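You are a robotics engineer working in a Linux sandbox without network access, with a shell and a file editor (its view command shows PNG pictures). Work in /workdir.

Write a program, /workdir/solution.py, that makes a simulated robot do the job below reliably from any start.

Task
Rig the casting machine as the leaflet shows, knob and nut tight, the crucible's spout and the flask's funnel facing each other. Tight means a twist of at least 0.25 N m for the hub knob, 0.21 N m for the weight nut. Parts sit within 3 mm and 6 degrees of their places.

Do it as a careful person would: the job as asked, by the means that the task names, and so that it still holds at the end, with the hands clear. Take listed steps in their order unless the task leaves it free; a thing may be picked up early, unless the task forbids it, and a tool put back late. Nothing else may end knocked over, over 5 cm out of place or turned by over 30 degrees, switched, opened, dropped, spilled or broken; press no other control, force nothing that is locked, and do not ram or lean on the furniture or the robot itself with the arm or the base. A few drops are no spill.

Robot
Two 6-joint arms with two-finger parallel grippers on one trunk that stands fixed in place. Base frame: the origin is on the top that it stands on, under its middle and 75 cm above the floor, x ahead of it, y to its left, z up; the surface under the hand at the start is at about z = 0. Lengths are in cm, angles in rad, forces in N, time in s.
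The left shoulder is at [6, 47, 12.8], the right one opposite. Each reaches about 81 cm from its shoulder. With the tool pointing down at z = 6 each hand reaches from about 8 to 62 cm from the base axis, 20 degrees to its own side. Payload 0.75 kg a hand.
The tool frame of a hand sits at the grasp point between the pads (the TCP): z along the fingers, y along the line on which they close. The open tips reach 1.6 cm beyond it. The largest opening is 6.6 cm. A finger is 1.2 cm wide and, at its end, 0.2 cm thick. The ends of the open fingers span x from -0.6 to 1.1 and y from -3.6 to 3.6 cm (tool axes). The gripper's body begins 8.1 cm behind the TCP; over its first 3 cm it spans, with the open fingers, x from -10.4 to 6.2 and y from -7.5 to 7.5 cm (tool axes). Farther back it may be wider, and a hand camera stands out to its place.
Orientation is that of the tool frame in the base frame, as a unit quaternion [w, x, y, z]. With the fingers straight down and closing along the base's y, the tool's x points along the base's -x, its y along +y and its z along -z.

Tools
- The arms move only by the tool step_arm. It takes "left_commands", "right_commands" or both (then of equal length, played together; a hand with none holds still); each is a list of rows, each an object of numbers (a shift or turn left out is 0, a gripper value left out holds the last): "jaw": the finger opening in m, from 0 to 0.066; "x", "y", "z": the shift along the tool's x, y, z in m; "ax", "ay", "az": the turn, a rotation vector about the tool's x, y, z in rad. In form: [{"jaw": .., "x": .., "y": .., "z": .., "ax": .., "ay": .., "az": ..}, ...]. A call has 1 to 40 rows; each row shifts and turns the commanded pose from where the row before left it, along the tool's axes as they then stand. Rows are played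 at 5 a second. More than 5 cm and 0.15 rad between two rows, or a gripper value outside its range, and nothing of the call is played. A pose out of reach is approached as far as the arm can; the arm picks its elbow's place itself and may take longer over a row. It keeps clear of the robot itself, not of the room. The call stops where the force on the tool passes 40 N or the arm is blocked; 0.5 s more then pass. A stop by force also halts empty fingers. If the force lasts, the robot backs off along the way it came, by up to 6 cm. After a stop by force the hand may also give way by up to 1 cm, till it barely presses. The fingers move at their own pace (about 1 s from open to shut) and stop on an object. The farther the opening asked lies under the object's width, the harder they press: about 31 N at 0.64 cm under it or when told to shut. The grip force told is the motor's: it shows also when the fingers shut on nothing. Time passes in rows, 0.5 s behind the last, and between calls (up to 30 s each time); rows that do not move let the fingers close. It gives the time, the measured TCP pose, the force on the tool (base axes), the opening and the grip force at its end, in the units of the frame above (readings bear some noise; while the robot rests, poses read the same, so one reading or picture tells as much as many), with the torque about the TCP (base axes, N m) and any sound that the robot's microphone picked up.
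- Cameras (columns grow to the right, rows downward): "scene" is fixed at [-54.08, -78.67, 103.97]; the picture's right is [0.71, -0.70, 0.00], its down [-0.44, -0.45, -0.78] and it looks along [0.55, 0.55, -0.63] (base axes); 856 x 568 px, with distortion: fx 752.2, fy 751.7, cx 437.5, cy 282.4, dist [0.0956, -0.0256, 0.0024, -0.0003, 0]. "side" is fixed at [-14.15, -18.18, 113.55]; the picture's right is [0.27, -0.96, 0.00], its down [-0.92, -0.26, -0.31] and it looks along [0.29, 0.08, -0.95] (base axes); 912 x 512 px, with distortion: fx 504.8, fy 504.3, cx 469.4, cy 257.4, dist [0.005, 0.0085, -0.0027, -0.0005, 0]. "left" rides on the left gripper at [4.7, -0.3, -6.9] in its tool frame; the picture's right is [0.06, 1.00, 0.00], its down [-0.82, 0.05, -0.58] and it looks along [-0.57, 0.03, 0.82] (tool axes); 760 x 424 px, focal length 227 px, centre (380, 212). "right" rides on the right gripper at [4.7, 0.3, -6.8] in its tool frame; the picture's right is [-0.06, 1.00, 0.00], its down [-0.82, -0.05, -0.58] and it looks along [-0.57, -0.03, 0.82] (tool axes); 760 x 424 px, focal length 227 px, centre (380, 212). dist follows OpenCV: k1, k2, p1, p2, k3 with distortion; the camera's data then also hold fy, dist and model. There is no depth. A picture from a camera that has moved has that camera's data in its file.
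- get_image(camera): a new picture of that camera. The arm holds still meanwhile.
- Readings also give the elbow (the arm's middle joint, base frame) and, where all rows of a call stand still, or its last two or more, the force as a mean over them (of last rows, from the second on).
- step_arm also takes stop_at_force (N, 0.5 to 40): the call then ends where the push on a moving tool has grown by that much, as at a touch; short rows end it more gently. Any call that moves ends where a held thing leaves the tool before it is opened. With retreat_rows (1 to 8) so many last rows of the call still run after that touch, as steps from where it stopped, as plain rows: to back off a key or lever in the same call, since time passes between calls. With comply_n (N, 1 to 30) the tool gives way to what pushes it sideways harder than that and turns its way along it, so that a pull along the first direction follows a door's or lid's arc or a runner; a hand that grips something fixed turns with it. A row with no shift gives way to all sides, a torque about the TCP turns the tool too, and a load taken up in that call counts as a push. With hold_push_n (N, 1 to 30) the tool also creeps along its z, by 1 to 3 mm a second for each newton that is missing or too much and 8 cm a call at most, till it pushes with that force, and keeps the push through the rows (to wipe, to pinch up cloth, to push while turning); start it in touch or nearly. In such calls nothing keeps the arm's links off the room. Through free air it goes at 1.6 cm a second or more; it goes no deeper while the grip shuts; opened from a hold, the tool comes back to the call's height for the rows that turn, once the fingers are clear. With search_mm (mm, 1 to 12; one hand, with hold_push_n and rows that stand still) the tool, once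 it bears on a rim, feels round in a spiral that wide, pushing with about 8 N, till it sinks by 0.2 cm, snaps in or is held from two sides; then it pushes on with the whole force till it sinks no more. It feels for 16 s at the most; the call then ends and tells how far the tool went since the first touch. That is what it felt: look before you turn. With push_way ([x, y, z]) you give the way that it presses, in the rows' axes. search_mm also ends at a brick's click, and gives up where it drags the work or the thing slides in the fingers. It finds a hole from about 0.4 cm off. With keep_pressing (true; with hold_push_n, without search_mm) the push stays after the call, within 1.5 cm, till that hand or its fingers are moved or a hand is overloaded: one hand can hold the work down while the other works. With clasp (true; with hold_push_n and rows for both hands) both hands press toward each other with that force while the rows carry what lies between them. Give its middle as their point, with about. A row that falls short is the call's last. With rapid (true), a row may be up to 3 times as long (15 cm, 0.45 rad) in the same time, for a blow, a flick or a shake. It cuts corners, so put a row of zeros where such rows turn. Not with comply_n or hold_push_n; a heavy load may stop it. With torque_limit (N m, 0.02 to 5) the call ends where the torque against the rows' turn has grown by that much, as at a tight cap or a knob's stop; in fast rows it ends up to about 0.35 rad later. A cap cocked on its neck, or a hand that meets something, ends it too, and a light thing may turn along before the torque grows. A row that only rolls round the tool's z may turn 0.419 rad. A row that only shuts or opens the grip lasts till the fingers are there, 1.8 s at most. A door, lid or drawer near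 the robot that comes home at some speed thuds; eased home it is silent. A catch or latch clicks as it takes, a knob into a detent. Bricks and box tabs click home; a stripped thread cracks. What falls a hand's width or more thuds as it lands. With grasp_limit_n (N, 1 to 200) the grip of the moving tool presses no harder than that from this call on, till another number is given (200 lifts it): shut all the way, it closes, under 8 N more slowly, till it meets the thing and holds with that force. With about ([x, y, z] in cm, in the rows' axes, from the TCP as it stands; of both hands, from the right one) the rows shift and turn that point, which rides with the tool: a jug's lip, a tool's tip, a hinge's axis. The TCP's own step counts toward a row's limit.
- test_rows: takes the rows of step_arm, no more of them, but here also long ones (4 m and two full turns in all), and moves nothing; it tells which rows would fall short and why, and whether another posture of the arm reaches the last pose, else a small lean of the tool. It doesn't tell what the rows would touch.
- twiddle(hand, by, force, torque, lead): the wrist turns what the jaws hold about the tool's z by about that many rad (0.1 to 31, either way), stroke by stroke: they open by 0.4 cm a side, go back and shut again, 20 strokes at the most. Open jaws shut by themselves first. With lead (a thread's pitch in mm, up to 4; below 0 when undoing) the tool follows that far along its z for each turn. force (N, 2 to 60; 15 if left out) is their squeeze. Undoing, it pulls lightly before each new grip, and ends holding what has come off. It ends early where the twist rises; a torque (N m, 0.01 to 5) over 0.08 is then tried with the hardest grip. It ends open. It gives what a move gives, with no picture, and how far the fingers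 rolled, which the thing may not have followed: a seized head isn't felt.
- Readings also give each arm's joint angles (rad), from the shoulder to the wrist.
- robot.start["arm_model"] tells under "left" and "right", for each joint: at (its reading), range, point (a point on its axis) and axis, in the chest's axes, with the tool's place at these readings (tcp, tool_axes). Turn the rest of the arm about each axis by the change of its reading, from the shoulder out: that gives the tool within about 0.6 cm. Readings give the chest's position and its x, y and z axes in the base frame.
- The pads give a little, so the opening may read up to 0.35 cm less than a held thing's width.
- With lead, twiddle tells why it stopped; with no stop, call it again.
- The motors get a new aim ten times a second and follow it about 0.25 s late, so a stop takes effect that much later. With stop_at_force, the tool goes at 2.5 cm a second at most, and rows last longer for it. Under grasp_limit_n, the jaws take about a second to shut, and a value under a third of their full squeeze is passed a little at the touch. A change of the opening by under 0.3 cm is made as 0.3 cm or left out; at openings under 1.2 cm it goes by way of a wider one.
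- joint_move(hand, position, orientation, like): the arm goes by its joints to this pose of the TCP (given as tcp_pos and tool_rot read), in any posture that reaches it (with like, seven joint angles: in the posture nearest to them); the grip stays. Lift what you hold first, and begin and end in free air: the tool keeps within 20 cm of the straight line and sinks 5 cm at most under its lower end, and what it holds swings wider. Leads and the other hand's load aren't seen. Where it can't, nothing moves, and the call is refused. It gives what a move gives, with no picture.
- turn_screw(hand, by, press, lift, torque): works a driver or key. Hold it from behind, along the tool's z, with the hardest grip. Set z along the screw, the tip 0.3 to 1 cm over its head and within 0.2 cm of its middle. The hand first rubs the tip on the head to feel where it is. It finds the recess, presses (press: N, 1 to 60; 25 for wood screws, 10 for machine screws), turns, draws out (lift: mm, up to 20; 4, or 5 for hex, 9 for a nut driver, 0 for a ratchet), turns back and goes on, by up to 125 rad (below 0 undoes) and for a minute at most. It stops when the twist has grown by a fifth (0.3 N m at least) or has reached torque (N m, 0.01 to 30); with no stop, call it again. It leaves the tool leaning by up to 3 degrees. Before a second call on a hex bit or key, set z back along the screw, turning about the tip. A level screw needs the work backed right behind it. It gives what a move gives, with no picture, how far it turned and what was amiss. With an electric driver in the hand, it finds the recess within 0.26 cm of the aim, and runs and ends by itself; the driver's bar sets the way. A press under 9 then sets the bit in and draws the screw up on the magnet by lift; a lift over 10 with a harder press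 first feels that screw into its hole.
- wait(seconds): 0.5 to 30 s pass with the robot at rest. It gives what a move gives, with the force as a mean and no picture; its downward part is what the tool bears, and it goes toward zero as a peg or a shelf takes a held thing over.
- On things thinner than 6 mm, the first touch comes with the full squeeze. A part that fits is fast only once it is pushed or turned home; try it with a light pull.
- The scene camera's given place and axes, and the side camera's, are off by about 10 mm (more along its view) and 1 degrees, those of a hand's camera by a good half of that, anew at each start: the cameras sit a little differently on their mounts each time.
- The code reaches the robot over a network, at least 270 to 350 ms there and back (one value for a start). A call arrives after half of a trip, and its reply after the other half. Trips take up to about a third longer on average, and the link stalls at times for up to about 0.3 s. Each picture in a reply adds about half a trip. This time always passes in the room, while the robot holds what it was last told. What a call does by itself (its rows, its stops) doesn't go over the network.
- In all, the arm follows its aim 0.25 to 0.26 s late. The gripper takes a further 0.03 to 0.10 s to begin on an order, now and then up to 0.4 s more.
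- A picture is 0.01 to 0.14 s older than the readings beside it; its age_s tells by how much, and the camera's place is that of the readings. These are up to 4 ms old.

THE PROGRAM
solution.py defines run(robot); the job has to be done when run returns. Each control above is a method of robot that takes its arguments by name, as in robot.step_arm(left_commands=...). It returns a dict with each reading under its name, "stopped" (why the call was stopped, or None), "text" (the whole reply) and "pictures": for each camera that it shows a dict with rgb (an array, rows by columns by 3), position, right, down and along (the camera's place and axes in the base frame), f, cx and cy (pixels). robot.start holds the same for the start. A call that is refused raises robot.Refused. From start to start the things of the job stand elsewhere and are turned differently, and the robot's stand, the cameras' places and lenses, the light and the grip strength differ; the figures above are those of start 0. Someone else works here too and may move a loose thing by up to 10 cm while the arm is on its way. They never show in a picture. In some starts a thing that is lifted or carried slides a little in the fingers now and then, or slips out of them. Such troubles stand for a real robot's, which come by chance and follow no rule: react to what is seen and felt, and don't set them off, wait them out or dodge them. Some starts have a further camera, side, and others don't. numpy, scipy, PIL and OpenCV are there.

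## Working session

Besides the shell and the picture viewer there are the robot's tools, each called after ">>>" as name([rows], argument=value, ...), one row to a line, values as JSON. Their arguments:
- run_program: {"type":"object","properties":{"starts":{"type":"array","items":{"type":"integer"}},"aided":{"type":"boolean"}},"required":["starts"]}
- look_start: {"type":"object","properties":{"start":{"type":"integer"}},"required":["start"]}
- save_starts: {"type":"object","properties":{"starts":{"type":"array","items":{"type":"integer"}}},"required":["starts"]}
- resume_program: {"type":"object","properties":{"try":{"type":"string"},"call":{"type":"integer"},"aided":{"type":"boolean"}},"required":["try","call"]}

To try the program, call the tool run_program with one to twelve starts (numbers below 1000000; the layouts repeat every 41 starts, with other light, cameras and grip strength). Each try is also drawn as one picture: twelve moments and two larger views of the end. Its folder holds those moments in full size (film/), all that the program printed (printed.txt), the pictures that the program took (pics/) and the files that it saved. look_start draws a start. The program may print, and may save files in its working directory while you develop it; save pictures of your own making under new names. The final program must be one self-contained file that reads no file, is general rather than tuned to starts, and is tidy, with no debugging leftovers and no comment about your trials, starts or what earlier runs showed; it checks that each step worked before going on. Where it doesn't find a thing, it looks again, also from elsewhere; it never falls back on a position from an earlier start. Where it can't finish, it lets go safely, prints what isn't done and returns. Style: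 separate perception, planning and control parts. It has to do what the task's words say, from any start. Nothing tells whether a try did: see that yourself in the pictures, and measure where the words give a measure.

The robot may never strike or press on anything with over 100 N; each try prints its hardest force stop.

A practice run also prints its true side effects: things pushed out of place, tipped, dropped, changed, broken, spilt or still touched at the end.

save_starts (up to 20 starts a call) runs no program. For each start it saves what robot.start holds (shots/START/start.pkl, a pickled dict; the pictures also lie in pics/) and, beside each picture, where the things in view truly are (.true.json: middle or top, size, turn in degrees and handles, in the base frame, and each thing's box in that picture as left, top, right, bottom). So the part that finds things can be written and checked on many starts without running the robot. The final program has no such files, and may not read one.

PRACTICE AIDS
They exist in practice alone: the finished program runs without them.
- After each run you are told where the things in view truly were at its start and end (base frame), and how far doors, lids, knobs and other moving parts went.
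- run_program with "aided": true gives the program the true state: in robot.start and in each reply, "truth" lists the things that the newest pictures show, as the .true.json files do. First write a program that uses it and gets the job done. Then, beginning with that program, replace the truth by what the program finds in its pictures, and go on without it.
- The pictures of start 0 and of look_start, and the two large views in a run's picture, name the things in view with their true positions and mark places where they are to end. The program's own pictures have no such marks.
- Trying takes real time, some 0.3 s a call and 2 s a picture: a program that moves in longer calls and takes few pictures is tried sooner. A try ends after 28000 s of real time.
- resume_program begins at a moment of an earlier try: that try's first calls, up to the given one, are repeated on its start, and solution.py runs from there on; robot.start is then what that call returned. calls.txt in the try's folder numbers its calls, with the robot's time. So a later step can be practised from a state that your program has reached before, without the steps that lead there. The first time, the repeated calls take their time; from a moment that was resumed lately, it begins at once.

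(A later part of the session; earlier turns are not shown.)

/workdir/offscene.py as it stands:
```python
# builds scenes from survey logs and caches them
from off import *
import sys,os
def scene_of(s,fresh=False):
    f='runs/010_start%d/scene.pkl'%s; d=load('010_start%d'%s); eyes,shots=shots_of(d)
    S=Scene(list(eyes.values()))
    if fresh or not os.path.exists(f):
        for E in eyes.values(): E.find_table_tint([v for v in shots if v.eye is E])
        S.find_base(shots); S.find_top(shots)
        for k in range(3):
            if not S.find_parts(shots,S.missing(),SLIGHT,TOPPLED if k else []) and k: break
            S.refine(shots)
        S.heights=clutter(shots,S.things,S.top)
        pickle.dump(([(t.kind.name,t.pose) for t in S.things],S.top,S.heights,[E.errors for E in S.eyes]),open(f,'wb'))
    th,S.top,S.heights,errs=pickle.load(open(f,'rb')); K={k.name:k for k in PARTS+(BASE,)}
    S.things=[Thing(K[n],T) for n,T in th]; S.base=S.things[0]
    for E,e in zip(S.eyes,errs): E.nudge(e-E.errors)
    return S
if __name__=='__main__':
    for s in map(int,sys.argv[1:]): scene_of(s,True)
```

```bash
cd /workdir && cat src/l_plan.py
```

```text
# ======================================================================================
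# Planning
# ======================================================================================

TURNS = np.arange(24) * np.pi / 12
PITCHES, ROLLS = np.radians([(pitch, roll) for roll in (0, -7, 7, -14, 14) for pitch in (0, -15, 15, -28, 28, -37, 37, -44, 44)]
                            + [(way * pitch, 0) for pitch in (60, 75, 90, 112, 134) for way in (-1, 1)]).T
UNROLLED = np.argmax(PITCHES == PITCHES[:, None], axis=1)
UNFIT = 1e3
LENS = np.array([4.7, 0, -6.9, 1])


def least(costs):
    return tuple(map(int, np.unravel_index(np.argmin(costs), costs.shape)))


def shortfall(gap, wanted):
    return np.maximum(wanted - gap, 0)


class Grip:
    """The ways to hold a kind of part: a table of tool poses in its frame, by lean and by turn.

    The pads meet the part at the point at, with the tips staying at the height floor or over it.
    They lie square on it at the given turns (in steps of TURNS, and opposite to them) and with no
    roll; at the turns askew, or rolled by up to roll, they hold it well enough to set it down
    elsewhere. From standoff farther back the tips are clear of it. It can be stood upright by a
    hand that leans by up to flattest; let go of while it leans by up to sway, it falls upright.
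    """

    def __init__(self, kind, at, floor, width, turns=range(12), askew=(), roll=0.0, standoff=2.5, squeeze=200,
                 flattest=0.768, sway=0.6, opening=None):
        self.kind, self.at, self.width, self.standoff, self.squeeze = kind, np.array(at, float), width, standoff, squeeze
        self.opening, self.flattest, self.sway, self.steep = opening or width + 1.2, flattest, sway, abs(PITCHES) > flattest + 0.1
        self.poses = np.array([[pose(self.at, turn(angle * Z)) @ grasp for angle in TURNS]
                               for grasp in map(self.grasp, PITCHES, ROLLS, itertools.repeat(self.at[2] - floor))])
        self.costs = np.add.outer(np.where(abs(ROLLS) > roll, UNFIT, 25 * abs(ROLLS)),
                                  [0 if i % 12 in turns else 7 if i % 12 in askew else UNFIT for i in range(len(TURNS))])
        usable = self.costs < UNFIT
        self.costs[usable] += UNFIT * (HAND.clearance(lifted(self.poses[usable], 50), cKDTree(kind.shape.skin + 50 * Z)) < 0.6)
        self.square = self.costs == 0
        for way in map(tuple, np.argwhere(usable & ~self.square)):
            low, high = self.flanks(self.poses[way])
            self.poses[way] = self.poses[way] @ pose((low + high) / 2 * Y)
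            self.costs[way] += 30 * shortfall((self.opening - high + low) / 2, 0.4)

    def flanks(self, tool):
        """How far the part reaches toward either finger of a tool at its grasp."""
        x, y, z = apply(inverse(tool), self.kind.shape.skin).T
        between = y[(abs(x - PAD) < 0.7 + 0.29 * (1.6 - z)) & (z < 1.8)]
        return between.min(), between.max()

    def grasp(self, pitch, roll, depth):
        slant = abs(np.sin(roll)) / 2
        depth = max(depth - 0.53 * abs(np.sin(pitch)) - self.opening * slant, self.width * slant - 0.15)
        inset = np.clip(depth / np.cos(pitch), 0.2, 1.6)
        inset, rise = (inset, max(0.0, inset * np.cos(pitch) - depth)) if abs(pitch) < 0.9 else (0.4, 0.0)
        return pose(rise * Z, FINGERS_DOWN @ turn(roll * X) @ turn(pitch * Y)) @ pose([-PAD, 0, inset - 1.6])

    def nearest(self, hold, among=True):
        """The way of holding that is most like a hold (the part's pose in the tool's frame)."""
        return least(np.where(among, -np.einsum("...ij,ji", self.poses[..., :3, :3], hold[:3, :3]), UNFIT))

    def squared(self, hold):
        """A hold as it is once the pads have turned the part square to them and drawn it to their middle."""
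        across = hold[:3, :3] @ self.poses[self.nearest(hold, self.square)][:3, 1]
        contact = apply(hold, self.at)
        return pose(contact * [1, 0, 1], turn(swing(across, Y))) @ pose(-contact) @ hold


GRIPS = {grip.kind: grip for grip in (
    Grip(BAR, (BAR_BALANCE, 0, 0.7), 0.2, 3.6, turns=[0], roll=0.25),
    Grip(WASHER, (0, 0, 0.5), 0.2, 3.0),
    Grip(KNOB, (0, 0, 1.5), 0.35, 4.0, standoff=3.0),
    Grip(WEIGHT, (0, 0, 0.8), 0.3, 4.6),
    Grip(NUT, (0, 0, 1.1), 0.25, 3.0),
    Grip(CARRIAGE, (0, 0, 0.6), 0.2, 4.8, turns=[0, 6], askew=[1, 5, 7, 11], standoff=2.8, opening=6.2),
    Grip(CRADLE, (0, 0, 1.9), 0.6, 5.2, turns=[0], askew=[1, 11], roll=0.25, standoff=3.2, opening=6.6),
    Grip(FLASK, (0, 0, 0), -0.6, 5.0, turns=[0], roll=0.25, standoff=4.2),
    Grip(CRUCIBLE, (0, 0, 3.65), 2.5, 4.85, turns=[0, 1, 2, 10, 11], askew=[3, 9], roll=0.13, squeeze=15),
    Grip(ROD, (0, 0, 9.2), 8.3, 1.4, standoff=2.8, flattest=1.05, sway=0.05))}


class Step:
    """One step of the leaflet: a part goes down to a place on its carrier, and meets it entry above that.

    twist is the torque that makes it tight, nose the angle by which its hole has to lead on the way
    down lest it lock, and rock the angle by which it is rocked where it sticks. play is the nudge by
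    which it can still be moved once it is down, as much as takes it 1 cm; short tells how far short of
    its place it is brought there. It is let go of while it leans by less than lean; slack and skew tell
    how far off it may then seem to rest.
    """

    def __init__(self, kind, carrier, place, entry, twist=0.0, nose=0.0, rock=0.06, play=None, short=0.0, slack=0.28, skew=None):
        self.kind, self.carrier, self.place, self.entry = kind, carrier, np.array(place, float), entry
        self.twist, self.nose, self.rock, self.play, self.short = twist, nose, rock, play, short
        self.lean = 0.09 if kind.period else 0.2
        self.slack, self.skew = slack, skew or self.lean
        self.period = 2 * np.pi if kind is FLASK else kind.period
        self.ways = GRIPS[kind].square & (PITCHES == 0 if twist else ~GRIPS[kind].steep)[:, None]

    def target(self, carrier, angle=0.0):
        return carrier @ pose(self.place, turn(angle * Z))


def on_spindle(kind, z, **more):
    return Step(kind, BASE, (0, 0, z), SPINDLE_TOP - z, **more)


def on_stud(kind, z, **more):
    return Step(kind, BAR, (STUD, 0, z), STUD_TOP - z, **more)


STEPS = [on_spindle(BAR, HUB_TOP, nose=0.008, rock=0.036, play=np.eye(6)[5] / CRADLE_AT, slack=0.42),
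         on_spindle(WASHER, HUB_TOP + BAR_THICKNESS),
         on_spindle(KNOB, HUB_TOP + BAR_THICKNESS + 0.8, twist=0.25),
         *(on_stud(WEIGHT, BAR_THICKNESS + 1.4 * i) for i in range(WEIGHT.count)),
         on_stud(NUT, BAR_THICKNESS + 1.4 * WEIGHT.count, twist=0.21),
         Step(CARRIAGE, BAR, (CARRIAGE_AT, 0, BAR_THICKNESS), 0.8),
         Step(CRADLE, BAR, (CRADLE_AT, 0, BAR_THICKNESS), 0.8),
         Step(FLASK, BAR, (CRADLE_AT, 0, BAR_THICKNESS + 3.65), 0.5, play=np.eye(6)[0], short=1.3, slack=0.24),
         Step(CRUCIBLE, BAR, (CARRIAGE_AT, 0, BAR_THICKNESS + 0.9), 0.9, slack=0.22, skew=0.065),
         Step(ROD, BASE, (*SOCKET, 0.8), SOCKET_TOP - 0.8)]


def grasp_costs(kins, grip, tools, obstacles, rise, wanted=True):
    """How awkward it is for each arm to hold a part at the wanted tool poses, to let go and to lift it by rise."""
    stages = tools, backed(tools, grip.standoff), lifted(tools, rise)
    leeway = np.array([np.min([kin.leeway(stage) for stage in stages], axis=0) for kin in kins])
    costs = np.where(wanted & (leeway > 0.1) & (tools[..., 2, 2] < -np.cos(grip.flattest + 0.22)), shortfall(leeway, 2.0), UNFIT)
    chosen = costs.min(axis=0) < UNFIT
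    if chosen.any():
        tips, body = (np.min([shape.clearance(stage[chosen], obstacles) for stage in stages], axis=0)
                      for shape in (finger_sweep(grip.width, grip.opening), HAND))
        costs[:, chosen] += (2 * shortfall(tips, 0.5) + 40 * shortfall(tips, 0.08)
                             + 2 * shortfall(body, 1.6) + 15 * shortfall(body, 0.5))
    return costs + 2 * np.arccos(np.clip(-tools[..., 2, 2], -1, 1)) ** 2


def by_turn(costs):
    """A table of grasp costs as it would be with the part turned by each of TURNS."""
    return np.array([np.roll(costs, -k, axis=2) for k in range(len(TURNS))])


def hidden_from(cameras, spots, bodies):
    """For each of the cameras, the share of the spots that the bodies hide from it."""
    hidden = [[shape.hides(apply(inverse(where), spot), apply(inverse(where), cameras)) for shape, where in bodies]
              for spot in spots]
    return np.mean([np.any(by_body, axis=0) for by_body in hidden], axis=0)


def blindness(step, target, bodies):
    """For each way of holding, the share of a step's entry that the hand's camera cannot see.

    The stop rod's own head may hide it.
    """
    grip, hover = GRIPS[step.kind], lifted(target, step.entry + 0.6)
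    tools = hover @ grip.poses
    lenses = (tools @ LENS)[..., :3]
    hidden = hidden_from(lenses.reshape(-1, 3), hover[:3, 3] + lattice((0.7, 0.7, 0), 0.7), bodies).reshape(lenses.shape[:2])
    sight = unit(hover[:3, 3] - lenses)
    if step.kind is ROD:
        hidden += 5 * shortfall(np.linalg.norm(sight - unit(apply(hover, grip.at) - lenses), axis=-1), 0.2)
    return np.where(np.sum(sight * tools[..., :3, 0], axis=-1) > 0.03, 2.0, hidden)


def mount_costs(kins, step, target, obstacles, bodies):
    """grasp_costs at a step's place, each way of holding taking the best of the turns at which the part fits there.

    Also gives that turn. The casting arm comes square to the pads by itself, however they were rolled.
    """
    grip = GRIPS[step.kind]
    costs = grasp_costs(kins, grip, target @ grip.poses, obstacles, step.entry + 2.0, step.ways)
    costs += (abs(np.sign(PITCHES)) + 4 * PITCHES ** 2)[:, None] + 12 * blindness(step, target, bodies)
    if step.twist:
        costs += np.array([0.3 * shortfall(kin.wrist_angles(target @ grip.poses)[1], 0) for kin in kins])
    if step.kind is BAR:
        costs = costs[:, UNROLLED]
    stride = max(1, round(step.period / TURNS[1]))
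    options = by_turn(costs)[::stride]
    return options.min(axis=0), TURNS[::stride][options.argmin(axis=0)]


class Move:
    """One carry: an arm takes a thing in one way (lean, turn), and mounts it at an angle or sets it down at a spot."""

    def __init__(self, cost, thing, choice, angle=None, spot=None):
        self.cost, self.thing, self.choice, self.angle, self.spot = cost, thing, choice, angle, spot
        self.arm, self.way = choice[0], choice[1:]


def cheapest(moves):
    return min(moves, key=lambda move: move.cost)


class Planner:
    """Chooses which arm carries which part where.

    It keeps the setbacks that ways of taking a part have met, how often parts were set down, and the spots where that failed.
    """

    RELAY = 4.0

    def __init__(self, scene):
        self.scene, self.setbacks, self.relays, self.shunned = scene, {}, collections.Counter(), []

    @property
    def kins(self):
        return [eye.kin for eye in self.scene.eyes]

    def pending(self, kind=None):
        return [step for step in STEPS if step not in self.scene.mounted and kind in (None, step.kind)]

    def target(self, step, angle=0.0):
        bar = self.scene.mounted.get(STEPS[0])
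        carrier = self.scene.base.pose if step.carrier is BASE else bar.pose if bar else self.target(STEPS[0])
        return step.target(carrier, angle)

    def future(self, until=None):
        """The bodies that will have been mounted before a step, or at the end."""
        steps = itertools.takewhile(lambda step: step is not until, self.pending())
        return [(step.kind.shape, self.target(step)) for step in steps]

    def turn_at(self, step, where, period):
        """The turn of a part at where against a step's place, to the nearest period."""
        angle = heading((inverse(self.target(step)) @ where)[:3, 0])
        return period * round(angle / period) if period else angle

    def place_for(self, step, thing):
        """A step's place, turned so that it looks the same and comes nearest to how a thing lies."""
        return self.target(step, self.turn_at(step, thing.pose, thing.kind.period))

    def offset(self, step, where):
        """How far a part at where lies from a step's place."""
        return difference(where, self.target(step, self.turn_at(step, where, step.period)))

    def uppermost(self):
        """The steps done on whose parts no other lies."""
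        done = [step for step in STEPS if step in self.scene.mounted]
        return [step for i, step in enumerate(done)
                if all(np.linalg.norm((self.target(step) - self.target(later))[:2, 3]) > 1.5 for later in done[i + 1:])]

    def guided(self, step, where):
        """Whether a part at where has entered a step's place, and only has to go home."""
        off = self.offset(step, where)
        return (np.hypot(*off[:2]) < 0.3 + step.short / 2 and -0.3 < off[2] < step.entry - 0.1
                and np.hypot(*off[3:5]) < 0.15 and abs(off[5]) < (0.6 if step.kind is BAR else 0.12))

    def seated(self, step, where):
        off = self.offset(step, where)
        return np.linalg.norm(off[:3]) < step.slack and np.linalg.norm(off[3:]) < step.skew

    def rise(self, thing):
        """How far a thing has to be lifted to be free."""
        return max([3.0] + [self.target(step)[2, 3] + step.entry + 1.5 - thing.pose[2, 3] for step in STEPS
                            if np.linalg.norm((self.target(step) - thing.pose)[:2, 3]) < 1.5])

    def search_points(self, kind, around):
        """Where to look for a thing, one point after the other: around a point first, if one is given, and then all over.

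        What is glimpsed meanwhile is followed up at once.
        """
        def worth_a_look(point):
            return (-8 < point[0] < 68 and abs(point[1]) < 62 and all(np.linalg.norm(point - other) > 2.5 for other in visited)
                    and all(np.linalg.norm(point - thing.core) > 1.5 for thing in self.scene.things))

        visited, grid = [], [np.array([x, y, 6.0]) for x in (16, 35, 54) for y in (-36, -12, 12, 36)]
        grid += [np.array([2, y, 3.0]) for y in (-22, 22)]
        if around is None:
            sweep = [*filter(worth_a_look, self.scene.leads()), *grid]
        else:
            sweep = [np.r_[around[:2], 6], *sorted(grid, key=lambda point: np.linalg.norm(point - around))]
        for point in sweep:
            for _ in range(2):
                glimpses = [glimpse for glimpse in self.scene.glimpses[kind] if glimpse[0] > 0.27 and worth_a_look(glimpse[1])]
                if glimpses:
                    visited.append(max(glimpses, key=lambda glimpse: glimpse[0])[1])
                    yield visited[-1]
            yield point

    def note_setback(self, move):
        """Makes the ways of taking a thing that are like a failed one dearer."""
        likeness = np.outer(np.exp(-np.hypot(PITCHES - PITCHES[move.way[0]], ROLLS - ROLLS[move.way[0]]) / 0.3),
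                            np.exp(-abs(wrap(TURNS - TURNS[move.way[1]])) / 0.5))
        setbacks = self.setbacks.setdefault(move.thing.kind, np.zeros((len(self.kins), *likeness.shape)))
        setbacks[move.arm] += (3 + 0.15 * move.cost) * likeness

    def pick_costs(self, thing, gone=(), more=()):
        """grasp_costs where a thing lies, with some other things gone and more bodies there."""
        grip, gone = GRIPS[thing.kind], [thing, *gone]
        tools = thing.pose @ grip.poses
        costs = grasp_costs(self.kins, grip, tools, self.scene.obstacles(gone, more), self.rise(thing), grip.costs < UNFIT)
        over = [apply(other.pose, other.shape.skin) for other in self.scene.loose() if other not in gone]
        over += [apply(where, shape.skin) for shape, where in more] + [[-9 * Z]]
        lift = thing.shape.clearance(np.array([lifted(thing.pose, by) for by in (1, 2, 3)]), cKDTree(np.vstack(over))).min()
        outlook = unit((tools @ LENS)[..., :3] - apply(thing.pose, grip.at))[..., 2]
        tips = np.array([(x, way * grip.opening / 2, 1.6, 1) for x in (-0.15, 0.9) for way in (-1, 1)])
        height = (tools @ tips.T)[..., 2, :].min(axis=-1) - thing.pose[2, 3] - thing.shape.lowest(thing.pose[:3, :3])
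        return (costs + grip.costs + self.setbacks.get(thing.kind, 0) + 15 * (lift < -0.25) + 15 * shortfall(outlook, 0.55)
                + 40 * shortfall(height, 0.05))

    def mount_costs(self, step, thing):
        """mount_costs for a thing as they will be when its step comes."""
        future = self.future(step)
        earlier = [other for other in self.scene.loose() if other is thing or self.order(other) < STEPS.index(step)]
        obstacles, bodies = self.scene.obstacles(earlier, future), self.scene.bodies(earlier) + future
        return mount_costs(self.kins, step, self.target(step), obstacles, bodies)

    def order(self, thing):
        """The number of the last step that may take a thing."""
        return max(i for i, step in enumerate(STEPS) if step.kind is thing.kind)

    def choose(self, step):
        """The next carry on the way to a step."""
        moves = []
        for thing in self.scene.loose(step.kind):
            picks, (mounts, angles) = self.pick_costs(thing), self.mount_costs(step, thing)
            if self.guided(step, thing.pose):
                angle = self.turn_at(step, thing.pose, step.period)
                choice = least(picks + UNFIT * ~step.ways + mounts * (step.kind is BAR))
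                return Move(picks[choice], thing, choice, angle=angle)
            choice = least(picks + mounts)
            moves.append(Move((picks + mounts)[choice], thing, choice, angle=angles[choice]))
            if moves[-1].cost > picks.min() + mounts.min() + self.RELAY:
                moves.append(self.relay(thing, picks, mounts))
        return step is STEPS[0] and self.rescue() or self.unblocked(cheapest(moves))

    def rescue(self):
        """A carry that takes a part from where the rigged machine would stand in the hand's way, if there is one."""
        for thing in self.scene.loose():
            earlier = [other for other in self.scene.loose() if self.order(other) < self.order(thing)]
            then = self.pick_costs(thing, earlier, self.future(STEPS[self.order(thing)])).min()
            if then > self.RELAY and then > self.pick_costs(thing, earlier).min() + self.RELAY:
                move = self.unblocked(self.aside(thing))
                D("  rescue", thing.kind.name, "%.1f %.1f" % (then, move.cost), move.thing.kind.name)
                if move.cost < then:
                    return move
        return None

    def unblocked(self, move, depth=2):
        """A move, or one that first takes away a part that hinders it."""
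        thing, moves = move.thing, [move]
        near = [other for other in self.scene.loose() if other is not thing
                and np.linalg.norm(other.middle - thing.middle) < other.shape.ball[1] + thing.shape.ball[1] + 8]
        if depth and move.cost > self.RELAY and near:
            hindered, free = self.pick_costs(thing).min(), self.pick_costs(thing, near).min()
            for other in near if hindered > free + self.RELAY else ():
                gain = max(hindered - self.pick_costs(thing, [other]).min(),
                           0.5 * (self.pick_costs(thing, set(near) - {other}).min() - free))
                if gain > self.RELAY:
                    moves.append(self.unblocked(self.aside(other, away=[thing.core]), depth - 1))
                    moves[-1].cost += move.cost - gain
        return cheapest(moves)

    def aside(self, thing, picks=None, away=()):
        """The best carry of a thing to a free spot, from where it can be mounted later, and far away from some points."""
        mounts = self.mount_costs(self.pending(thing.kind)[0], thing)[0]
        return self.relay(thing, self.pick_costs(thing) if picks is None else picks, mounts - mounts.min(), away)

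    def resting_place(self, arm, thing, hold):
        """A free spot for what an arm holds."""
        picks = np.full((len(self.kins), *GRIPS[thing.kind].costs.shape), UNFIT)
        picks[arm][GRIPS[thing.kind].nearest(hold)] = 0
        return self.aside(thing, picks).spot

    def spots(self, thing, obstacles, arms, away):
        """Free spots on the table for a thing, within reach of the given arms; the handiest first."""
        top = cv2.erode(self.scene.top.astype(np.uint8), np.ones((25, 25))) > 0
        spots = np.pad(Plan.SPOTS[::5, ::5][top[::5, ::5]], ((0, 0), (0, 1)))
        room = cKDTree(obstacles.data[:, :2]).query(spots[:, :2])[0] - thing.kind.patch[1] / 2
        tools = np.array([[tool_pose(spot + 5 * Z, heading(spot - kin.shoulder)) for spot in spots] for kin in self.kins])
        leeway = np.min([self.kins[arm].leeway(tools[arm]) for arm in arms], axis=0)
        costs = (shortfall(room, 7) + 10 * shortfall(room, 2.5) + 2 * shortfall(leeway, 4) + 0.3 * shortfall(spots[:, 0], 18)
                 + 0.02 * np.linalg.norm(spots - thing.core, axis=1)
                 + sum(shortfall(np.linalg.norm(spots - spot, axis=1), 12) for spot in self.shunned)
                 + sum(shortfall(np.linalg.norm(spots - point, axis=1), 25) for point in away))
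        for _ in range(6):
            yield spots[np.argmin(costs)]
            costs[np.linalg.norm(spots - spots[np.argmin(costs)], axis=1) < 5] = np.inf

    def relay(self, thing, picks, onward, away=()):
        """The best carry to a free spot, given the costs of the picks here and of what follows a pick there."""
        grip, obstacles, moves = GRIPS[thing.kind], self.scene.obstacles([thing], self.future()), []
        level = pose(-grip.at * [1, 1, 0] - thing.shape.lowest(np.eye(3)) * Z)
        toll = self.RELAY + 2 * (self.relays[thing.kind] // thing.kind.count) ** 2 + 60 * shortfall(grip.sway, 0.4)
        leans = np.any(picks < picks.min() + 3, axis=(0, 2)) | np.any(onward < onward.min() + 3, axis=(0, 2))
        for spot in self.spots(thing, obstacles, {least(picks)[0], least(onward)[0]}, away):
            places = np.array([pose(spot, turn(angle * Z)) @ level for angle in TURNS])
            there = by_turn(grasp_costs(self.kins, grip, places[0] @ grip.poses, obstacles, 3.0, leans[:, None]))
            room = thing.shape.clearance(lifted(places, 1.5), obstacles)
            first, second = picks + there, (there + onward).min(axis=(1, 2, 3)) + 20 * shortfall(room, 1.4)
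            k = np.argmin(first.min(axis=(1, 2, 3)) + second)
            moves.append(Move(first[k].min() + second[k] + toll, thing, least(first[k]), spot=places[k]))
        return cheapest(moves + list(self.rightings(thing, picks, obstacles, away)))

    def rightings(self, thing, picks, obstacles, away):
        """Carries that put a toppled thing on a free spot.

        It is left near enough upright to fall so, or else on its side and handily turned.
        """
        grip = GRIPS[thing.kind]
        uprighting = abs(PITCHES) < grip.flattest + grip.sway
        for lean in np.flatnonzero(grip.steep & (picks.min(axis=(0, 2)) < UNFIT)):
            (arm, way), pitch = least(picks[:, lean]), PITCHES[lean]
            left = abs(pitch) - grip.flattest if uprighting[lean] else np.pi / 2
            rotation = turn(np.sign(pitch) * -left * Y) @ turn(-TURNS[way] * Z)
            level = pose(-rotation @ grip.at * [1, 1, 0] - thing.shape.lowest(rotation) * Z, rotation)
            spot = next(self.spots(thing, obstacles, [arm], away))
            places = np.array([pose(spot, turn(angle * Z)) @ level for angle in TURNS])
            there = grasp_costs(self.kins, grip, places @ grip.poses[lean, way], obstacles, 3.0)[arm]
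            if not uprighting[lean]:
                onward = places[:, None] @ grip.poses[uprighting, way]
                there += grasp_costs(self.kins, grip, onward, obstacles, 3.0).min(axis=(0, 2))
            cost = picks[arm, lean, way] + there.min() + self.RELAY * (2 + 2 * left)
            yield Move(cost, thing, (arm, lean, way), spot=places[there.argmin()])


def viewpoints(eye, point, obstacles, bodies, toward=None):
    """Tool poses from which the hand camera sees a point from nearby and past the bodies, the best first.

    With toward they see either end of a flask that lies that way, at a slant.
    """
    ahead = (7, 10) if toward is not None else (-1, 4)
    stands = np.array([tool_pose([-by, side, up], 0) for by in ahead for side in (-8, 0, 8) for up in (7, 11, 16)])
    tools = np.zeros((0, 4, 4))
    for nod in (0, 0.5, 0.9):
        if len(tools) < 30:
            more = np.concatenate([pose(point, turn(yaw * Z) @ turn(nod * Y)) @ stands for yaw in TURNS])
            tools = np.concatenate([tools, more[eye.kin.leeway(more) > 0.5]])
    if not len(tools):
        return []
    room = np.min([shape.clearance(tools, obstacles) for shape in (HAND, finger_sweep(0.0, 7.0))], axis=0)
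    cameras = (tools @ eye.mount)[:, :3, 3]
    seen = np.einsum("ni,nij->nj", unit(point - cameras), tools[:, :3, :3])
    behind_fingers = (np.arctan2(-seen[:, 0], seen[:, 2]) > 0.4) & (abs(seen[:, 1]) > 0.1)
    useful = (room > 2.5) & ~behind_fingers
    costs = 0.1 * np.linalg.norm(cameras - point, axis=1)
    if toward is None:
        costs += 2 * hidden_from(cameras, [point], bodies)
    else:
        slant = unit(cameras - point) @ toward
        ends = [hidden_from(cameras, point + way * FLASK_END * toward + [-1.2 * Z, Z], bodies) for way in (1, -1)]
        costs += 8 * shortfall(abs(slant), 0.65) + 3 * np.where(slant > 0, *ends)
        useful &= abs(slant) > 0.48
    return [tools[i] for i in np.argsort(costs) if useful[i]]


def pulled_in(kin, tool, safe):
    """A pose near tool that the arm reaches about as well as the pose safe.

    It is drawn toward or pushed away from the shoulder for that, and if need be toward safe.
    """
    margin = min(0.5, kin.leeway(safe))
    for share in (0, 0.3, 0.6):
        near = shifted(tool, share * (safe - tool)[:3, 3])
        out = kin.wrist(near) - kin.shoulder
        fence = min(kin.fences, key=lambda normal: out @ normal)
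        near = shifted(near, shortfall(out @ fence, margin + 0.1) * fence)
        out = unit((out - fence * (out @ fence) * (out @ fence < 3)) * [1, 1, 0])
        options = np.array([shifted(near, by * out) for by in sorted(np.arange(-25, 15, 0.5), key=abs)])
        options = options[kin.leeway(options) >= margin]
        if len(options):
            return options[0]
    return safe


def detours(kin, start, goal):
    """Lists of poses to pass on the way from start to goal, with the height that they keep; the shortest first.

    The wider ones pass a stop at a radius from the shoulder, after one share of the way and another share of the turn.
    """
    yield [], 0
    plain = itertools.product((0, 5, 10), (12, 16, 20, 24, 28), (None, 40, 30), [0.5], [0.5])
    for back, height, radius, gone, turned in [*plain, *itertools.product([0], (16, 24), (42, 32), (0, 0.5, 1), (0, 0.5, 1))]:
        first = pulled_in(kin, backed(start, back), start)
        stops = [pulled_in(kin, lifted(end, max(height - end[2, 3], 0)), end) for end in (first, goal)]
        if radius:
            line = [stops[0], *kin.path(*stops, 3.0, 0.1)]
            middle = pose(line[round(gone * (len(line) - 1))][:3, 3], line[round(turned * (len(line) - 1))][:3, :3])
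            out = (kin.wrist(middle) - kin.shoulder) * [1, 1, 0]
            stops.insert(1, shifted(middle, radius * unit(out) - out))
        yield [first, *stops], height


def route(kin, start, goal, obstacles, gap, load=None):
    """The best of some ways between two poses that keep the hand and its load (shape, pose) clear; None if all would touch."""
    bodies = [(HAND, np.eye(4)), (finger_sweep(0.0, float(np.ceil(gap))), np.eye(4))] + ([load] if load else [])

    def room(poses):
        return np.min([shape.clearance(poses @ local, obstacles) for shape, local in bodies], axis=0)

    wanted = min(2.5, *(room(np.array([start, goal])) - 0.05))
    best, best_cost = None, np.inf
    for stops, height in detours(kin, start, goal):
        toll = 0.02 * height * bool(load)
        if toll > best_cost - 0.1:
            continue
        legs = zip([start] + stops, stops + [goal])
        poses = np.array([t for a, b in legs if np.abs(a - b).max() > 1e-3 for t in kin.path(a, b, 2.5, 0.105)] or [goal])
        strain = shortfall(kin.leeway(poses), min(0, kin.leeway(start))).max()
        if strain < 0.4:
            ends = np.min([np.linalg.norm(poses[:, :3, 3] - end[:3, 3], axis=1) for end in (start, goal)], axis=0)
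            gaps = room(poses)
            cost = shortfall(gaps, np.minimum(wanted + 0.25 * ends, 2.5)).max() + 5 * strain + toll
            if cost < best_cost - 0.1 and gaps.min() > min(wanted - 0.3, 0.3):
                best, best_cost = poses, cost
    D("route %.2f" % best_cost, None if best is None else len(best), goal[:3, 3])
    return best
```

```bash
cd /workdir && cat src/q_hand.py
```

```text
class Hand(Arm):
    """What one arm does with the parts.

    load is the thing that it holds, hold that thing's pose in the tool's frame, and aloft tells that nothing else bears it.
    """

    SWEEP = 2.65

    def __init__(self, robot, side):
        super().__init__(robot, side)
        self.scene, self.load, self.hold, self.hold_known, self.aloft = None, None, None, False, False
        self.sign, self.parked = (1 if side == "left" else -1), False

    def look(self):
        """Takes a shot, and finds in it how the load lies in the fingers."""
        shot = Shot(self.picture(), self.eye, self.q, round(self.gap, 1))
        if self.load:
            self.check_grip()
            holds = [self.hold] if self.hold_known else [self.hold, GRIPS[self.load.kind].squared(self.hold)]
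            fit = fit_held(self.scene, self.load, shot, holds, self.hold_known)
            if fit.support < 0.35:
                raise Trouble("the %s does not show in the fingers" % self.load.kind.name)
            self.hold, self.hold_known, self.load.pose = fit.pose, True, shot.tool @ fit.pose
            shot.blockers.append((self.load.shape, inverse(self.eye.mount) @ self.hold))
        self.scene.watch(shot)
        return shot

    def check_grip(self):
        if not -0.9 < self.gap - GRIPS[self.load.kind].width < 0.55:
            raise Trouble("the fingers do not hold the %s squarely" % self.load.kind.name)

    def grip(self, squeeze=200):
        if self.send([], 0.0, 2, grasp_limit_n=squeeze):
            raise Trouble("the %s fingers were held up" % self.side)

    def open(self, gap):
        self.send([], gap, 2)

    def travel(self, goal, gap=None):
        """Goes to a pose by a way that keeps clear of everything known."""
        load = (self.load.shape, self.hold) if self.load else None
        poses = route(self.kin, self.tool, goal, self.scene.obstacles([self.load]), max(self.gap, gap or 0), load)
        if poses is None:
            raise Trouble("the %s arm has no free way" % self.side)
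        self.parked = False
        self.follow(self.joints_along(poses), gap)

    def park(self):
        if not self.parked:
            self.travel(tool_pose([28, 45 * self.sign, 30], 0), self.OPEN)
            self.parked = True

    def withdraw(self, by):
        self.retreat(-self.tool[:3, 2], by, 1.2)

    def pick(self, thing, way, rise):
        """Looks at a thing twice on the way down to it, takes it and lifts it; tells whether it was there."""
        grip = GRIPS[thing.kind]

        def grasp(back=0.0):
            return backed(thing.pose @ grip.poses[way], back)

        self.travel(pulled_in(self.kin, grasp(grip.standoff + 5), grasp(grip.standoff)), grip.opening)
        if not fit_loose(self.scene, thing, self.look(), 0.8):
            return False
        self.approach(grasp(grip.standoff), grasp(grip.standoff + 1))
        if not fit_loose(self.scene, thing, self.look(), 0.3):
            return False
        free = self.force
        self.approach(grasp(), grasp(grip.standoff))
        D("at grasp", mmdeg(difference(self.tool, grasp())), state(self))
        if (inverse(self.tool) @ grasp())[2, 3] > 0.55 or np.linalg.norm(self.force - free) > 13:
            raise Trouble("the fingers do not get down to the %s" % thing.kind.name)
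        self.load, self.hold, self.hold_known = thing, inverse(self.tool) @ thing.pose, False
        self.hold[1, 3] -= apply(self.hold, grip.at)[1]
        self.grip(grip.squeeze)
        D("closed", state(self))
        self.check_grip()
        if rise:
            self.lift(rise)
        self.look()
        return True

    def lift(self, by):
        self.aloft = True
        self.retreat(Z, by, 0.7)

    def carry(self, where):
        """The tool's pose that has the load at where."""
        return where @ inverse(self.hold)

    def press(self, start, farthest, force=3.5):
        """Goes down from a pose, in short stages, until it meets a force."""
        free = self.force[2]
        for stage in np.array_split(np.arange(0.1, farthest + 0.1, 0.1), max(1, round(farthest / 0.35))):
            self.follow(self.joints_along([lifted(start, -gone) for gone in stage]), rest=3, touching=True)
            behind = stage[-1] - start[2, 3] + self.tool[2, 3]
            D("  press %.2f behind %.2f" % (stage[-1], behind), mmdeg(difference(self.tool, start)), state(self))
            if behind > 0.9 or behind > 0.15 and self.force[2] - free > force:
                return

    def steer(self, goal, force, guided=False):
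        """Lowers the load to a point by the shoulder, in steps so small that no joint trembles; tells whether it met a force.

        Unless something guides the load, the wrist keeps it over that point.
        """
        free, slack = self.force[2], (self.tool @ self.hold)[2, 3] - goal[2] + 0.8
        for count in range(60):
            tool, jacobian = self.kin.forward(self.q)
            lever = tool[:3, :3] @ self.hold[:3, 3]
            miss = (goal - tool[:3, 3] - lever) * [not guided, not guided, 1]
            D("  steer", np.round(10 * miss, 1), state(self))
            if miss[2] > -0.02 or self.force[2] - free > force or slack < 0:
                break
            if miss[2] < -0.55:
                self.trim()
            down = 0.1 * (np.linalg.norm(miss[:2]) < 0.04 + 0.001 * count or miss[2] > -0.3)
            change, slack = np.zeros(6), slack - down
            change[[1, 3, 4]] = np.linalg.solve((carried(lever) @ jacobian)[:3, [1, 3, 4]],
                                                np.r_[np.clip(0.6 * miss[:2], -0.08, 0.08), -down])
            self.push([self.aim + change / 2, self.aim + change])
        return miss[2] <= -0.02

    def let_go(self):
        grip, self.load.pose, self.load, self.aloft = GRIPS[self.load.kind], self.tool @ self.hold, None, False
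        self.relax()
        self.open(max(grip.opening, self.gap + 0.8))
        self.withdraw(grip.standoff + 1.5)

    def abandon(self):
        """Lowers the load onto whatever is under it, and lets go."""
        with contextlib.suppress(Trouble):
            self.press(self.tool, self.tool[2, 3])
        with contextlib.suppress(Trouble):
            self.let_go()

    def set_down(self, where):
        """Stands the load on the table."""
        self.travel(self.carry(lifted(where, 2.0)))
        with contextlib.suppress(Trouble):
            self.look()
        self.approach(self.carry(lifted(where, 0.8)), self.carry(lifted(where, 1.6)))
        self.press(self.tool, self.tool[2, 3] - self.carry(where)[2, 3] + 0.7, force=3.0)
        self.let_go()

    def sight(self, shaky=False):
        """Takes a shot and finds the machine in it."""
        shot = self.look()
        if not fit_machine(self.scene, shot, shaky):
            raise Trouble("the machine does not show")
        return shot

    def enter(self, step, target):
        """Brings the load over its place by eye, and lowers it until it is guided; target() gives that place."""
        def over(height):
            return lifted(target(), step.entry + height)

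        for height in (1.2, 0.65, 0.65, 0.65):
            goal = self.carry(over(height))
            self.approach(goal, self.kin.forward(self.dipped(self.kin.solve(goal, self.q), -0.7))[0])
            self.sight()
            miss = difference(over(0.6), self.load.pose) * [1, 1, 1, 1, 1, step.period > 0]
            D("hover", mmdeg(miss), state(self))
            if np.all(abs(miss) < [0.25, 0.25, 0.35, 0.015, 0.015, 0.015]):
                break
        if self.steer(over(-0.4)[:3, 3], 2.5):
            D("touched", mmdeg(difference(self.tool @ self.hold, over(0))), state(self))
            self.shake()
            self.steer(over(-0.4)[:3, 3], 1.5, guided=True)
        self.sight()
        D("entered", mmdeg(difference(self.load.pose, over(0))), state(self))
        return self.load.pose[2, 3] < over(-0.15)[2, 3] and angle_between(self.load.pose[:3, 2], target()[:3, 2]) < 0.1

    def wobble(self, place, lean, way):
        """Rocks the load round its axis while bearing down on it ever more, until it sinks."""
        free, depth = self.force[2], 0.0
        for phases in np.split(np.arange(1, 97) * np.pi / 12, 12):
            depths = depth + np.linspace(0, 0.08, 9)[1:] * (self.force[2] - free < 4.5)
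            leans = lean * np.minimum(phases, 1)[:, None] * np.c_[np.cos(phases), way * np.sin(phases)]
            poses = [self.carry(nudged(place, np.r_[0, 0, -down, tipping, 0])) for tipping, down in zip(leans, depths)]
            self.follow(self.joints_along(poses), rest=1, touching=True)
            depth = depths[-1]
            D("  wobble %.2f" % depth, mmdeg(difference(self.tool @ self.hold, place)), state(self))
            if place[2, 3] - (self.tool @ self.hold)[2, 3] > 0.25:
                return

    def seat(self, step, target):
        """Slides the load down to its place, rocking it where it sticks; a threaded one goes as far as its thread."""
        def upright():
            place = target() @ pose(rotation=turn(-step.nose * Y))
            return pose([*place[:2, 3], self.load.pose[2, 3]], place[:3, :3])

        if np.linalg.norm(difference(self.load.pose, upright())[3:]) > 0.05:
            self.move(self.carry(upright()), touching=True)
        for attempt in range(5):
            if attempt:
                self.wobble(upright(), step.rock * (0.9 + 0.1 * attempt), (-1) ** attempt)
                self.sight()
            self.press(self.carry(upright()), self.load.pose[2, 3] - target()[2, 3] + 0.7)
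            self.sight()
            D("lowered", mmdeg(difference(self.load.pose, target())), state(self))
            height, lean = self.load.pose[2, 3] - target()[2, 3], angle_between(self.load.pose[:3, 2], target()[:3, 2])
            if height < step.entry - 0.25 if step.twist else height < 0.25 and lean < step.lean:
                return
        raise Trouble("the %s sticks on its way down" % step.kind.name)

    def centre(self, play, target):
        """Moves the load within the play that it has at its place, by eye, until it is in the middle."""
        def off(where):
            return difference(inverse(target()) @ where, np.eye(4)) @ play / (play @ play)

        for _ in range(3):
            miss = off(self.load.pose)
            D("centre %.2f" % miss, mmdeg(difference(self.load.pose, target())), state(self))
            if abs(miss) < 0.08:
                return
            self.relax()
            start = self.tool @ self.hold
            for lead in np.arange(0.1, abs(miss) + 0.8, 0.1):
                where = target() @ nudged(inverse(target()) @ start, -np.sign(miss) * lead * play)
                self.follow(self.joints_along([self.carry(where)]), rest=3, touching=True)
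                D("  lead %.1f %.2f" % (lead, off(self.tool @ self.hold) - off(start)), state(self))
                if np.sign(miss) * (off(start) - off(self.tool @ self.hold)) > abs(miss) - 0.05:
                    break
            self.sight()

    def mount(self, step, target):
        """Brings the load to its place, or on down if it has entered already, and lets go of it there."""
        if self.aloft:
            over = self.carry(lifted(target() @ pose(-step.short * X), step.entry + 2.0))
            self.travel(pulled_in(self.kin, lifted(over, 1.0), over))
        self.sight()
        for _ in range(5):
            if not self.aloft or self.enter(step, target):
                break
            self.lift(target()[2, 3] + step.entry + 1.5 - self.load.pose[2, 3])
            self.sight()
        else:
            raise Trouble("the %s does not go onto its place" % step.kind.name)
        self.aloft = False
        self.seat(step, target)
        if step.play is not None:
            self.centre(step.play, target)
        if step.twist:
            self.screw(step, target)
        self.let_go()

    def rolling(self, axis, angle, pace, sink=0.0):
        """The postures in which the tool turns clockwise about a body's z axis, pace a row, and sinks along it."""
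        shares = np.linspace(0, 1, int(abs(angle) / pace) + 2)[1:]
        return self.joints_along([axis @ pose(-s * sink * Z, turn(-s * angle * Z)) @ inverse(axis) @ self.tool for s in shares])

    def regrip(self, step, target, roll):
        """Lets go of a threaded part, rolls the wrist back to an angle, and takes the part anew by eye."""
        part, grip, self.load = self.load, GRIPS[step.kind], None

        def grasp():
            place = lifted(target(), max(part.pose[2, 3] - target()[2, 3], 0.0)) @ grip.poses[0, 0]
            yaw = heading(self.tool[:3, 0]) - heading(place[:3, 0])
            return target() @ pose(rotation=turn(yaw * Z)) @ inverse(target()) @ place

        self.open(grip.opening + 0.3)
        self.move(backed(grasp(), 0.3), step=0.5, rest=3)
        self.follow(self.rolling(target(), self.roll - roll, 0.12))
        shot = self.sight(shaky=True)
        if not fit_mounted(self.scene, part, [shot], lifted(target(), part.pose[2, 3] - target()[2, 3])):
            raise Trouble("the %s does not show on its thread" % step.kind.name)
        self.approach(grasp(), backed(grasp(), 0.6))
        D("regrip height %.2f" % (part.pose[2, 3] - target()[2, 3]), mmdeg(difference(self.tool, grasp())))
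        self.load, self.hold = part, inverse(self.tool) @ part.pose
        self.grip()
        self.check_grip()

    def twist(self, target, angle, pace, torque):
        """Turns a threaded part on by an angle; tells whether its torque grew by so much on the way."""
        postures = self.rolling(target(), angle, pace, THREAD * angle)
        stop = self.send(list(self.aims_for(postures)), rest=0, torque_limit=torque)
        D("twist", state(self), stop, mmdeg(difference(self.tool, self.kin.forward(postures[-1])[0])))
        if stop and "torque" not in stop:
            raise Trouble("the %s arm was held up (%s)" % (self.side, stop))
        return bool(stop)

    def screw(self, step, target):
        """Runs a threaded part down its thread stroke by stroke, and tightens it."""
        for _ in range(20):
            roll = self.roll
            met = self.twist(target, roll + self.SWEEP, 0.12, 0.12)
            self.load.pose = lifted(self.load.pose, -THREAD * (roll - self.roll))
            seated = met and self.load.pose[2, 3] - target()[2, 3] < 0.2
            self.regrip(step, target, np.clip(self.roll + 0.5, -1, 2.0) if seated else self.SWEEP)
            if seated:
                break
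        else:
            raise Trouble("the %s does not run down its thread" % step.kind.name)
        for margin in (0.1, 0.1, 0.07, 0.05, 0.03, 0.03):
            if self.twist(target, 0.6, 0.03, step.twist + margin):
                return
            self.regrip(step, target, np.clip(self.roll + 0.5, -1, 2.0))
        raise Trouble("the %s does not get tight" % step.kind.name)
```

```bash
cd /workdir && cat src/r_job.py; cat /tmp/reach.py
```

```text
# ======================================================================================
# The job
# ======================================================================================

SURVEY = [(33, 22, 24, 0, 0), (35, 26, 23, 0, 0.45), (30, 10, 23, -90, 0.1), (30, 30, 24, -80, -0.1),
          (25, 12, 24, -170, 0.0), (17, 20, 23, -175, 0.3), (31, 30, 24, 90, 0.0), (32, 46, 24, 85, 0.25)]
ANY_LEVEL = [1.0, 4.0, 6.5, 9.0, 11.5]
PATIENCE = 12


class Job:
    """Surveys the table, and then works through the leaflet's steps."""

    def __init__(self, robot):
        self.hands = [Hand(robot, side) for side in ("left", "right")]
        self.scene = Scene([hand.eye for hand in self.hands])
        self.planner, self.vantages = Planner(self.scene), collections.deque(maxlen=8)
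        for hand in self.hands:
            hand.scene = self.scene

    def take(self, arm):
        """Gives one hand the room."""
        self.hands[1 - arm].park()
        return self.hands[arm]

    def scan(self, hand, shift):
        """Takes shots of one side of the table, and learns from them how the hand's camera sits and what the table looks like."""
        pictures = []
        for x, y, z, yaw, nod in SURVEY:
            with contextlib.suppress(Trouble):
                position = np.add([x, y, z], shift) * [1, hand.sign, 1]
                hand.travel(tool_pose(position, hand.sign * np.radians(yaw)) @ pose(rotation=turn(-nod * Y)), hand.OPEN)
            pictures.append((hand.picture(), hand.q))
        hand.eye.find_mount([picture for picture, _ in pictures], hand.gap)
        shots = [Shot(picture, hand.eye, q, hand.OPEN) for picture, q in pictures]
        hand.eye.find_table_tint(shots)
        return shots

    def survey(self):
        scene, shots = self.scene, self.scene.survey
        for shift in ((0, 0, 0), (2, 5, -2)):
            shots[:] = [shot for arm in (0, 1) for shot in self.scan(self.take(arm), shift)]
            if scene.find_base(shots):
                break
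        else:
            raise Trouble("the machine's base does not show")
        scene.find_top(shots)
        for attempt in range(3):
            if not scene.find_parts(shots, scene.missing(), SLIGHT, TOPPLED if attempt else []) and attempt:
                break
            scene.refine(shots)
        scene.find_clutter(scene.things)
        D("missing", [kind.name for kind in scene.missing()])
        for kind in scene.missing():
            self.attempt(self.search, kind)

    def views_of(self, point, count, thing=None, toward=None):
        """Takes shots of a point, or of a thing there, from several sides; those that were tried lately come last."""
        def vantage(tool):
            return np.r_[(tool @ hand.eye.mount)[:3, 3], point]

        obstacles, bodies, taken = self.scene.obstacles(), self.scene.bodies([thing]), []
        options = [viewpoints(hand.eye, point, obstacles, bodies, toward) for hand in self.hands]
        arm = max((0, 1), key=lambda i: min(len(options[i]), 60) + 5 * (not self.hands[i].parked))
        hand = self.take(arm)
        for tool in sorted(options[arm], key=lambda tool: any(np.linalg.norm(vantage(tool) - old) < 3 for old in self.vantages)):
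            if len(taken) < count and all(np.linalg.norm(vantage(tool) - other) > 7 for other in taken):
                taken.append(vantage(tool))
                self.vantages.append(vantage(tool))
                hand.travel(tool, hand.OPEN)
                yield hand.look()

    def search(self, kind, around=None):
        """Looks for a missing thing from nearby, until it is found and shows from other sides too.

        Shots in which it was found in vain may be out of date, and are not used again.
        """
        scene, shots = self.scene, []
        place = self.planner.target(self.planner.pending(kind)[0])
        hunches = [(apply(place, kind.core) + 1.2 * Z, heading(place[:3, 0]))]
        for point in self.planner.search_points(kind, around):
            shots = shots[-9:] + list(self.views_of(point + 4 * Z * (kind is BAR), 3))
            near, within = best_views(shots, point, 5), np.linalg.norm(Plan.SPOTS - point[:2], axis=2) < 25
            for levels in ((), ANY_LEVEL) if near else ():
                found = scene.find_parts(near, [kind], SLIGHT + [np.pi], TOPPLED + [2.0, 2.5], within, levels,
                                         hunches if levels and within[Plan.cells(place[:3, 3])] else ())
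                shown = list(filter(self.verify, found))
                D("search", kind.name, point, len(found), [(thing.pose[:3, 3], "%.2f" % tilt(thing.pose), TRUTH(thing)) for thing in shown])
                if shown:
                    return scene.find_clutter(shown)
                if found:
                    shots = []

    def verify(self, thing):
        """Whether a thing shows from most sides where it is believed to be; it is forgotten if not."""
        votes = [fit_loose(self.scene, thing, shot, 0.8) for shot in self.views_of(thing.core, 3, thing)]
        shown = 2 * sum(votes) > len(votes)
        if not shown:
            self.scene.things.remove(thing)
        return shown

    def tell_ends(self, flask):
        """Finds a flask's funnel, if its ends can be seen where it lies; tells whether it is still there."""
        for shot in self.views_of(flask.core, 4, flask, flask.pose[:3, 0]):
            if not fit_loose(self.scene, flask, shot, 0.8):
                return False
            find_funnel(self.scene, flask, shot)
            if flask.ends_known:
                break
        return True

    def lose(self, thing):
        D("lost", thing.kind.name)
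        self.scene.things.remove(thing)
        self.search(thing.kind, thing.core)

    def confirm(self, step, thing, shots=()):
        """Whether a thing shows at a step's place, in one of the shots or else in new ones; if it shows nowhere, it is sought."""
        scene, shown = self.scene, False
        toward = thing.pose[:3, 0] if thing.kind is FLASK and step not in scene.mounted else None
        for shot in itertools.chain(shots if toward is None else (), self.views_of(thing.core, 3, thing, toward)):
            if fit_machine(scene, shot, shaky=True) and fit_mounted(scene, thing, [shot], self.planner.place_for(step, thing)):
                shown = True
                if toward is not None:
                    find_funnel(scene, thing, shot)
                D("placed", step.kind.name, mmdeg(self.planner.offset(step, thing.pose)), TRUTH(thing))
                if thing.ends_known and self.planner.seated(step, thing.pose):
                    return True
        scene.mounted.pop(step, None)
        if not shown:
            self.lose(thing)
        return False

    def inspect(self):
        """Makes sure that the uppermost parts are still at their places, unless a thread holds them."""
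        for step in self.planner.uppermost():
            if not step.twist:
                self.confirm(step, self.scene.mounted[step])

    def set_down(self, hand, spot):
        """Has a hand stand its load on the table; one that is left leaning is sought where it comes to rest."""
        thing = hand.load
        self.planner.relays[thing.kind] += 1
        self.planner.shunned.append(spot[:3, 3])
        hand.set_down(spot)
        self.planner.shunned.pop()
        if tilt(spot) > 0.1:
            self.lose(thing)

    def carry_out(self, move, step):
        hand, thing = self.take(move.arm), move.thing
        guided = move.spot is None and self.planner.guided(step, thing.pose)
        if not hand.pick(thing, move.way, 0 if guided else self.planner.rise(thing)):
            self.lose(thing)
        elif move.spot is not None:
            self.set_down(hand, move.spot)
        else:
            hand.mount(step, functools.partial(self.planner.target, step, move.angle))
            if self.confirm(step, thing, [hand.look()]):
                self.scene.mounted[step] = thing

    def advance(self, step):
        """Does the next thing on the way to a step."""
        scene = self.scene
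        if not scene.loose(step.kind):
            return self.search(step.kind)
        for thing in scene.loose(step.kind):
            if not (thing.ends_known or self.tell_ends(thing)):
                return self.lose(thing)
            if not step.twist and self.planner.seated(step, thing.pose) and self.confirm(step, thing):
                scene.mounted[step] = thing
                return
        move = self.planner.choose(step)
        D("=====", step.kind.name, ":", move.thing.kind.name, "cost %.1f" % move.cost, move.choice, move.angle, None if move.spot is None else move.spot[:3, 3], move.thing.pose[:3, 3], "tilt %.2f" % tilt(move.thing.pose))
        if move.cost > 70:
            if self.verify(move.thing):
                raise Trouble("the %s cannot be reached" % move.thing.kind.name)
            return
        try:
            self.carry_out(move, step)
        except Trouble:
            self.planner.note_setback(move)
            raise

    def recover(self):
        """Gets the hands free and clear after a trouble: a load is set down, and one that fell is sought."""
        for arm, hand in enumerate(self.hands):
            thing = hand.load
            if thing:
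                hand.relax()
                thing.pose = hand.tool @ hand.hold
                if not hand.aloft:
                    hand.let_go()
                elif hand.gap > 0.5:
                    hand.lift(self.planner.rise(thing) - 2)
                    self.set_down(hand, self.planner.resting_place(arm, thing, hand.hold))
                else:
                    hand.let_go()
                    self.lose(thing)
                    self.inspect()
            elif not hand.parked:
                hand.withdraw(4)

    def attempt(self, action, *arguments):
        """Does something, and recovers from the troubles that it meets."""
        for _ in range(4):
            try:
                return action(*arguments)
            except Trouble as trouble:
                print("Trouble:", trouble)
                D("TROUBLE", trouble, [state(hand) for hand in self.hands])
                action, arguments = self.recover, ()

    def work(self):
        self.survey()
        tries = collections.Counter()
        while self.planner.pending():
            step = self.planner.pending()[0]
            tries[step] += 1
            if tries[step] > PATIENCE:
                break
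            self.attempt(self.advance, step)
            for hand in self.hands:
                if hand.load:
                    hand.abandon()
            if not self.planner.pending():
                self.attempt(self.inspect)

    def finish(self):
        """Lets go of what is still held, and takes the hands out of the way."""
        for hand in self.hands:
            if hand.load:
                hand.abandon()
            self.attempt(hand.park)
        pending = self.planner.pending()
        print("Not mounted: " + ", ".join(step.kind.name for step in pending) if pending else "The machine is rigged.")


def main(robot):
    job = Job(robot)
    try:
        job.work()
    except Exception as trouble:
        print("Trouble:", trouble)
        D("Error", traceback.format_exc())
    job.finish()
from offscene import *
S=scene_of(3); S.things=S.things[:1]; P=Planner(S)
S.heights[(Plan.SPOTS[...,0]>6)&(abs(Plan.SPOTS[...,1])<36)&(Plan.SPOTS[...,0]<27)]=0
print('top x from',Plan.SPOTS[S.top][:,0].min())
xs=(-2,0,2,4,6); ys=(-34,-31,-28,-24,-20,-16,-12,-8,-4,0)
obs=S.obstacles()
K={k.name.split()[-1]:k for k in PARTS}
for name in sys.argv[1:]:
    kind=K[name]; g=GRIPS[kind]; print(name,'  ',ys)
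    for x in xs:
        row=[]
        for y in ys:
            if np.hypot(x,y)<7.5 or np.hypot(x-6,y+47)<14: row.append('   .   '); continue
            cs=[]
            for a in (np.arange(6)*(kind.period or 0.26)/6+0.1)[::1 if kind.period else 3]:
                t=Thing(kind,pose([x,y,-kind.shape.lowest(np.eye(3))],turn(a*Z))); S.things[1:]=[t]
                cs.append(P.pick_costs(t).min())
            cs=np.array(cs); row.append('%3d%%/%-2d'%(100*(cs<70).mean(),min(99,cs[cs<70].max()) if (cs<70).any() else 0))
        print('%4d'%x,' '.join(row),flush=True)
```

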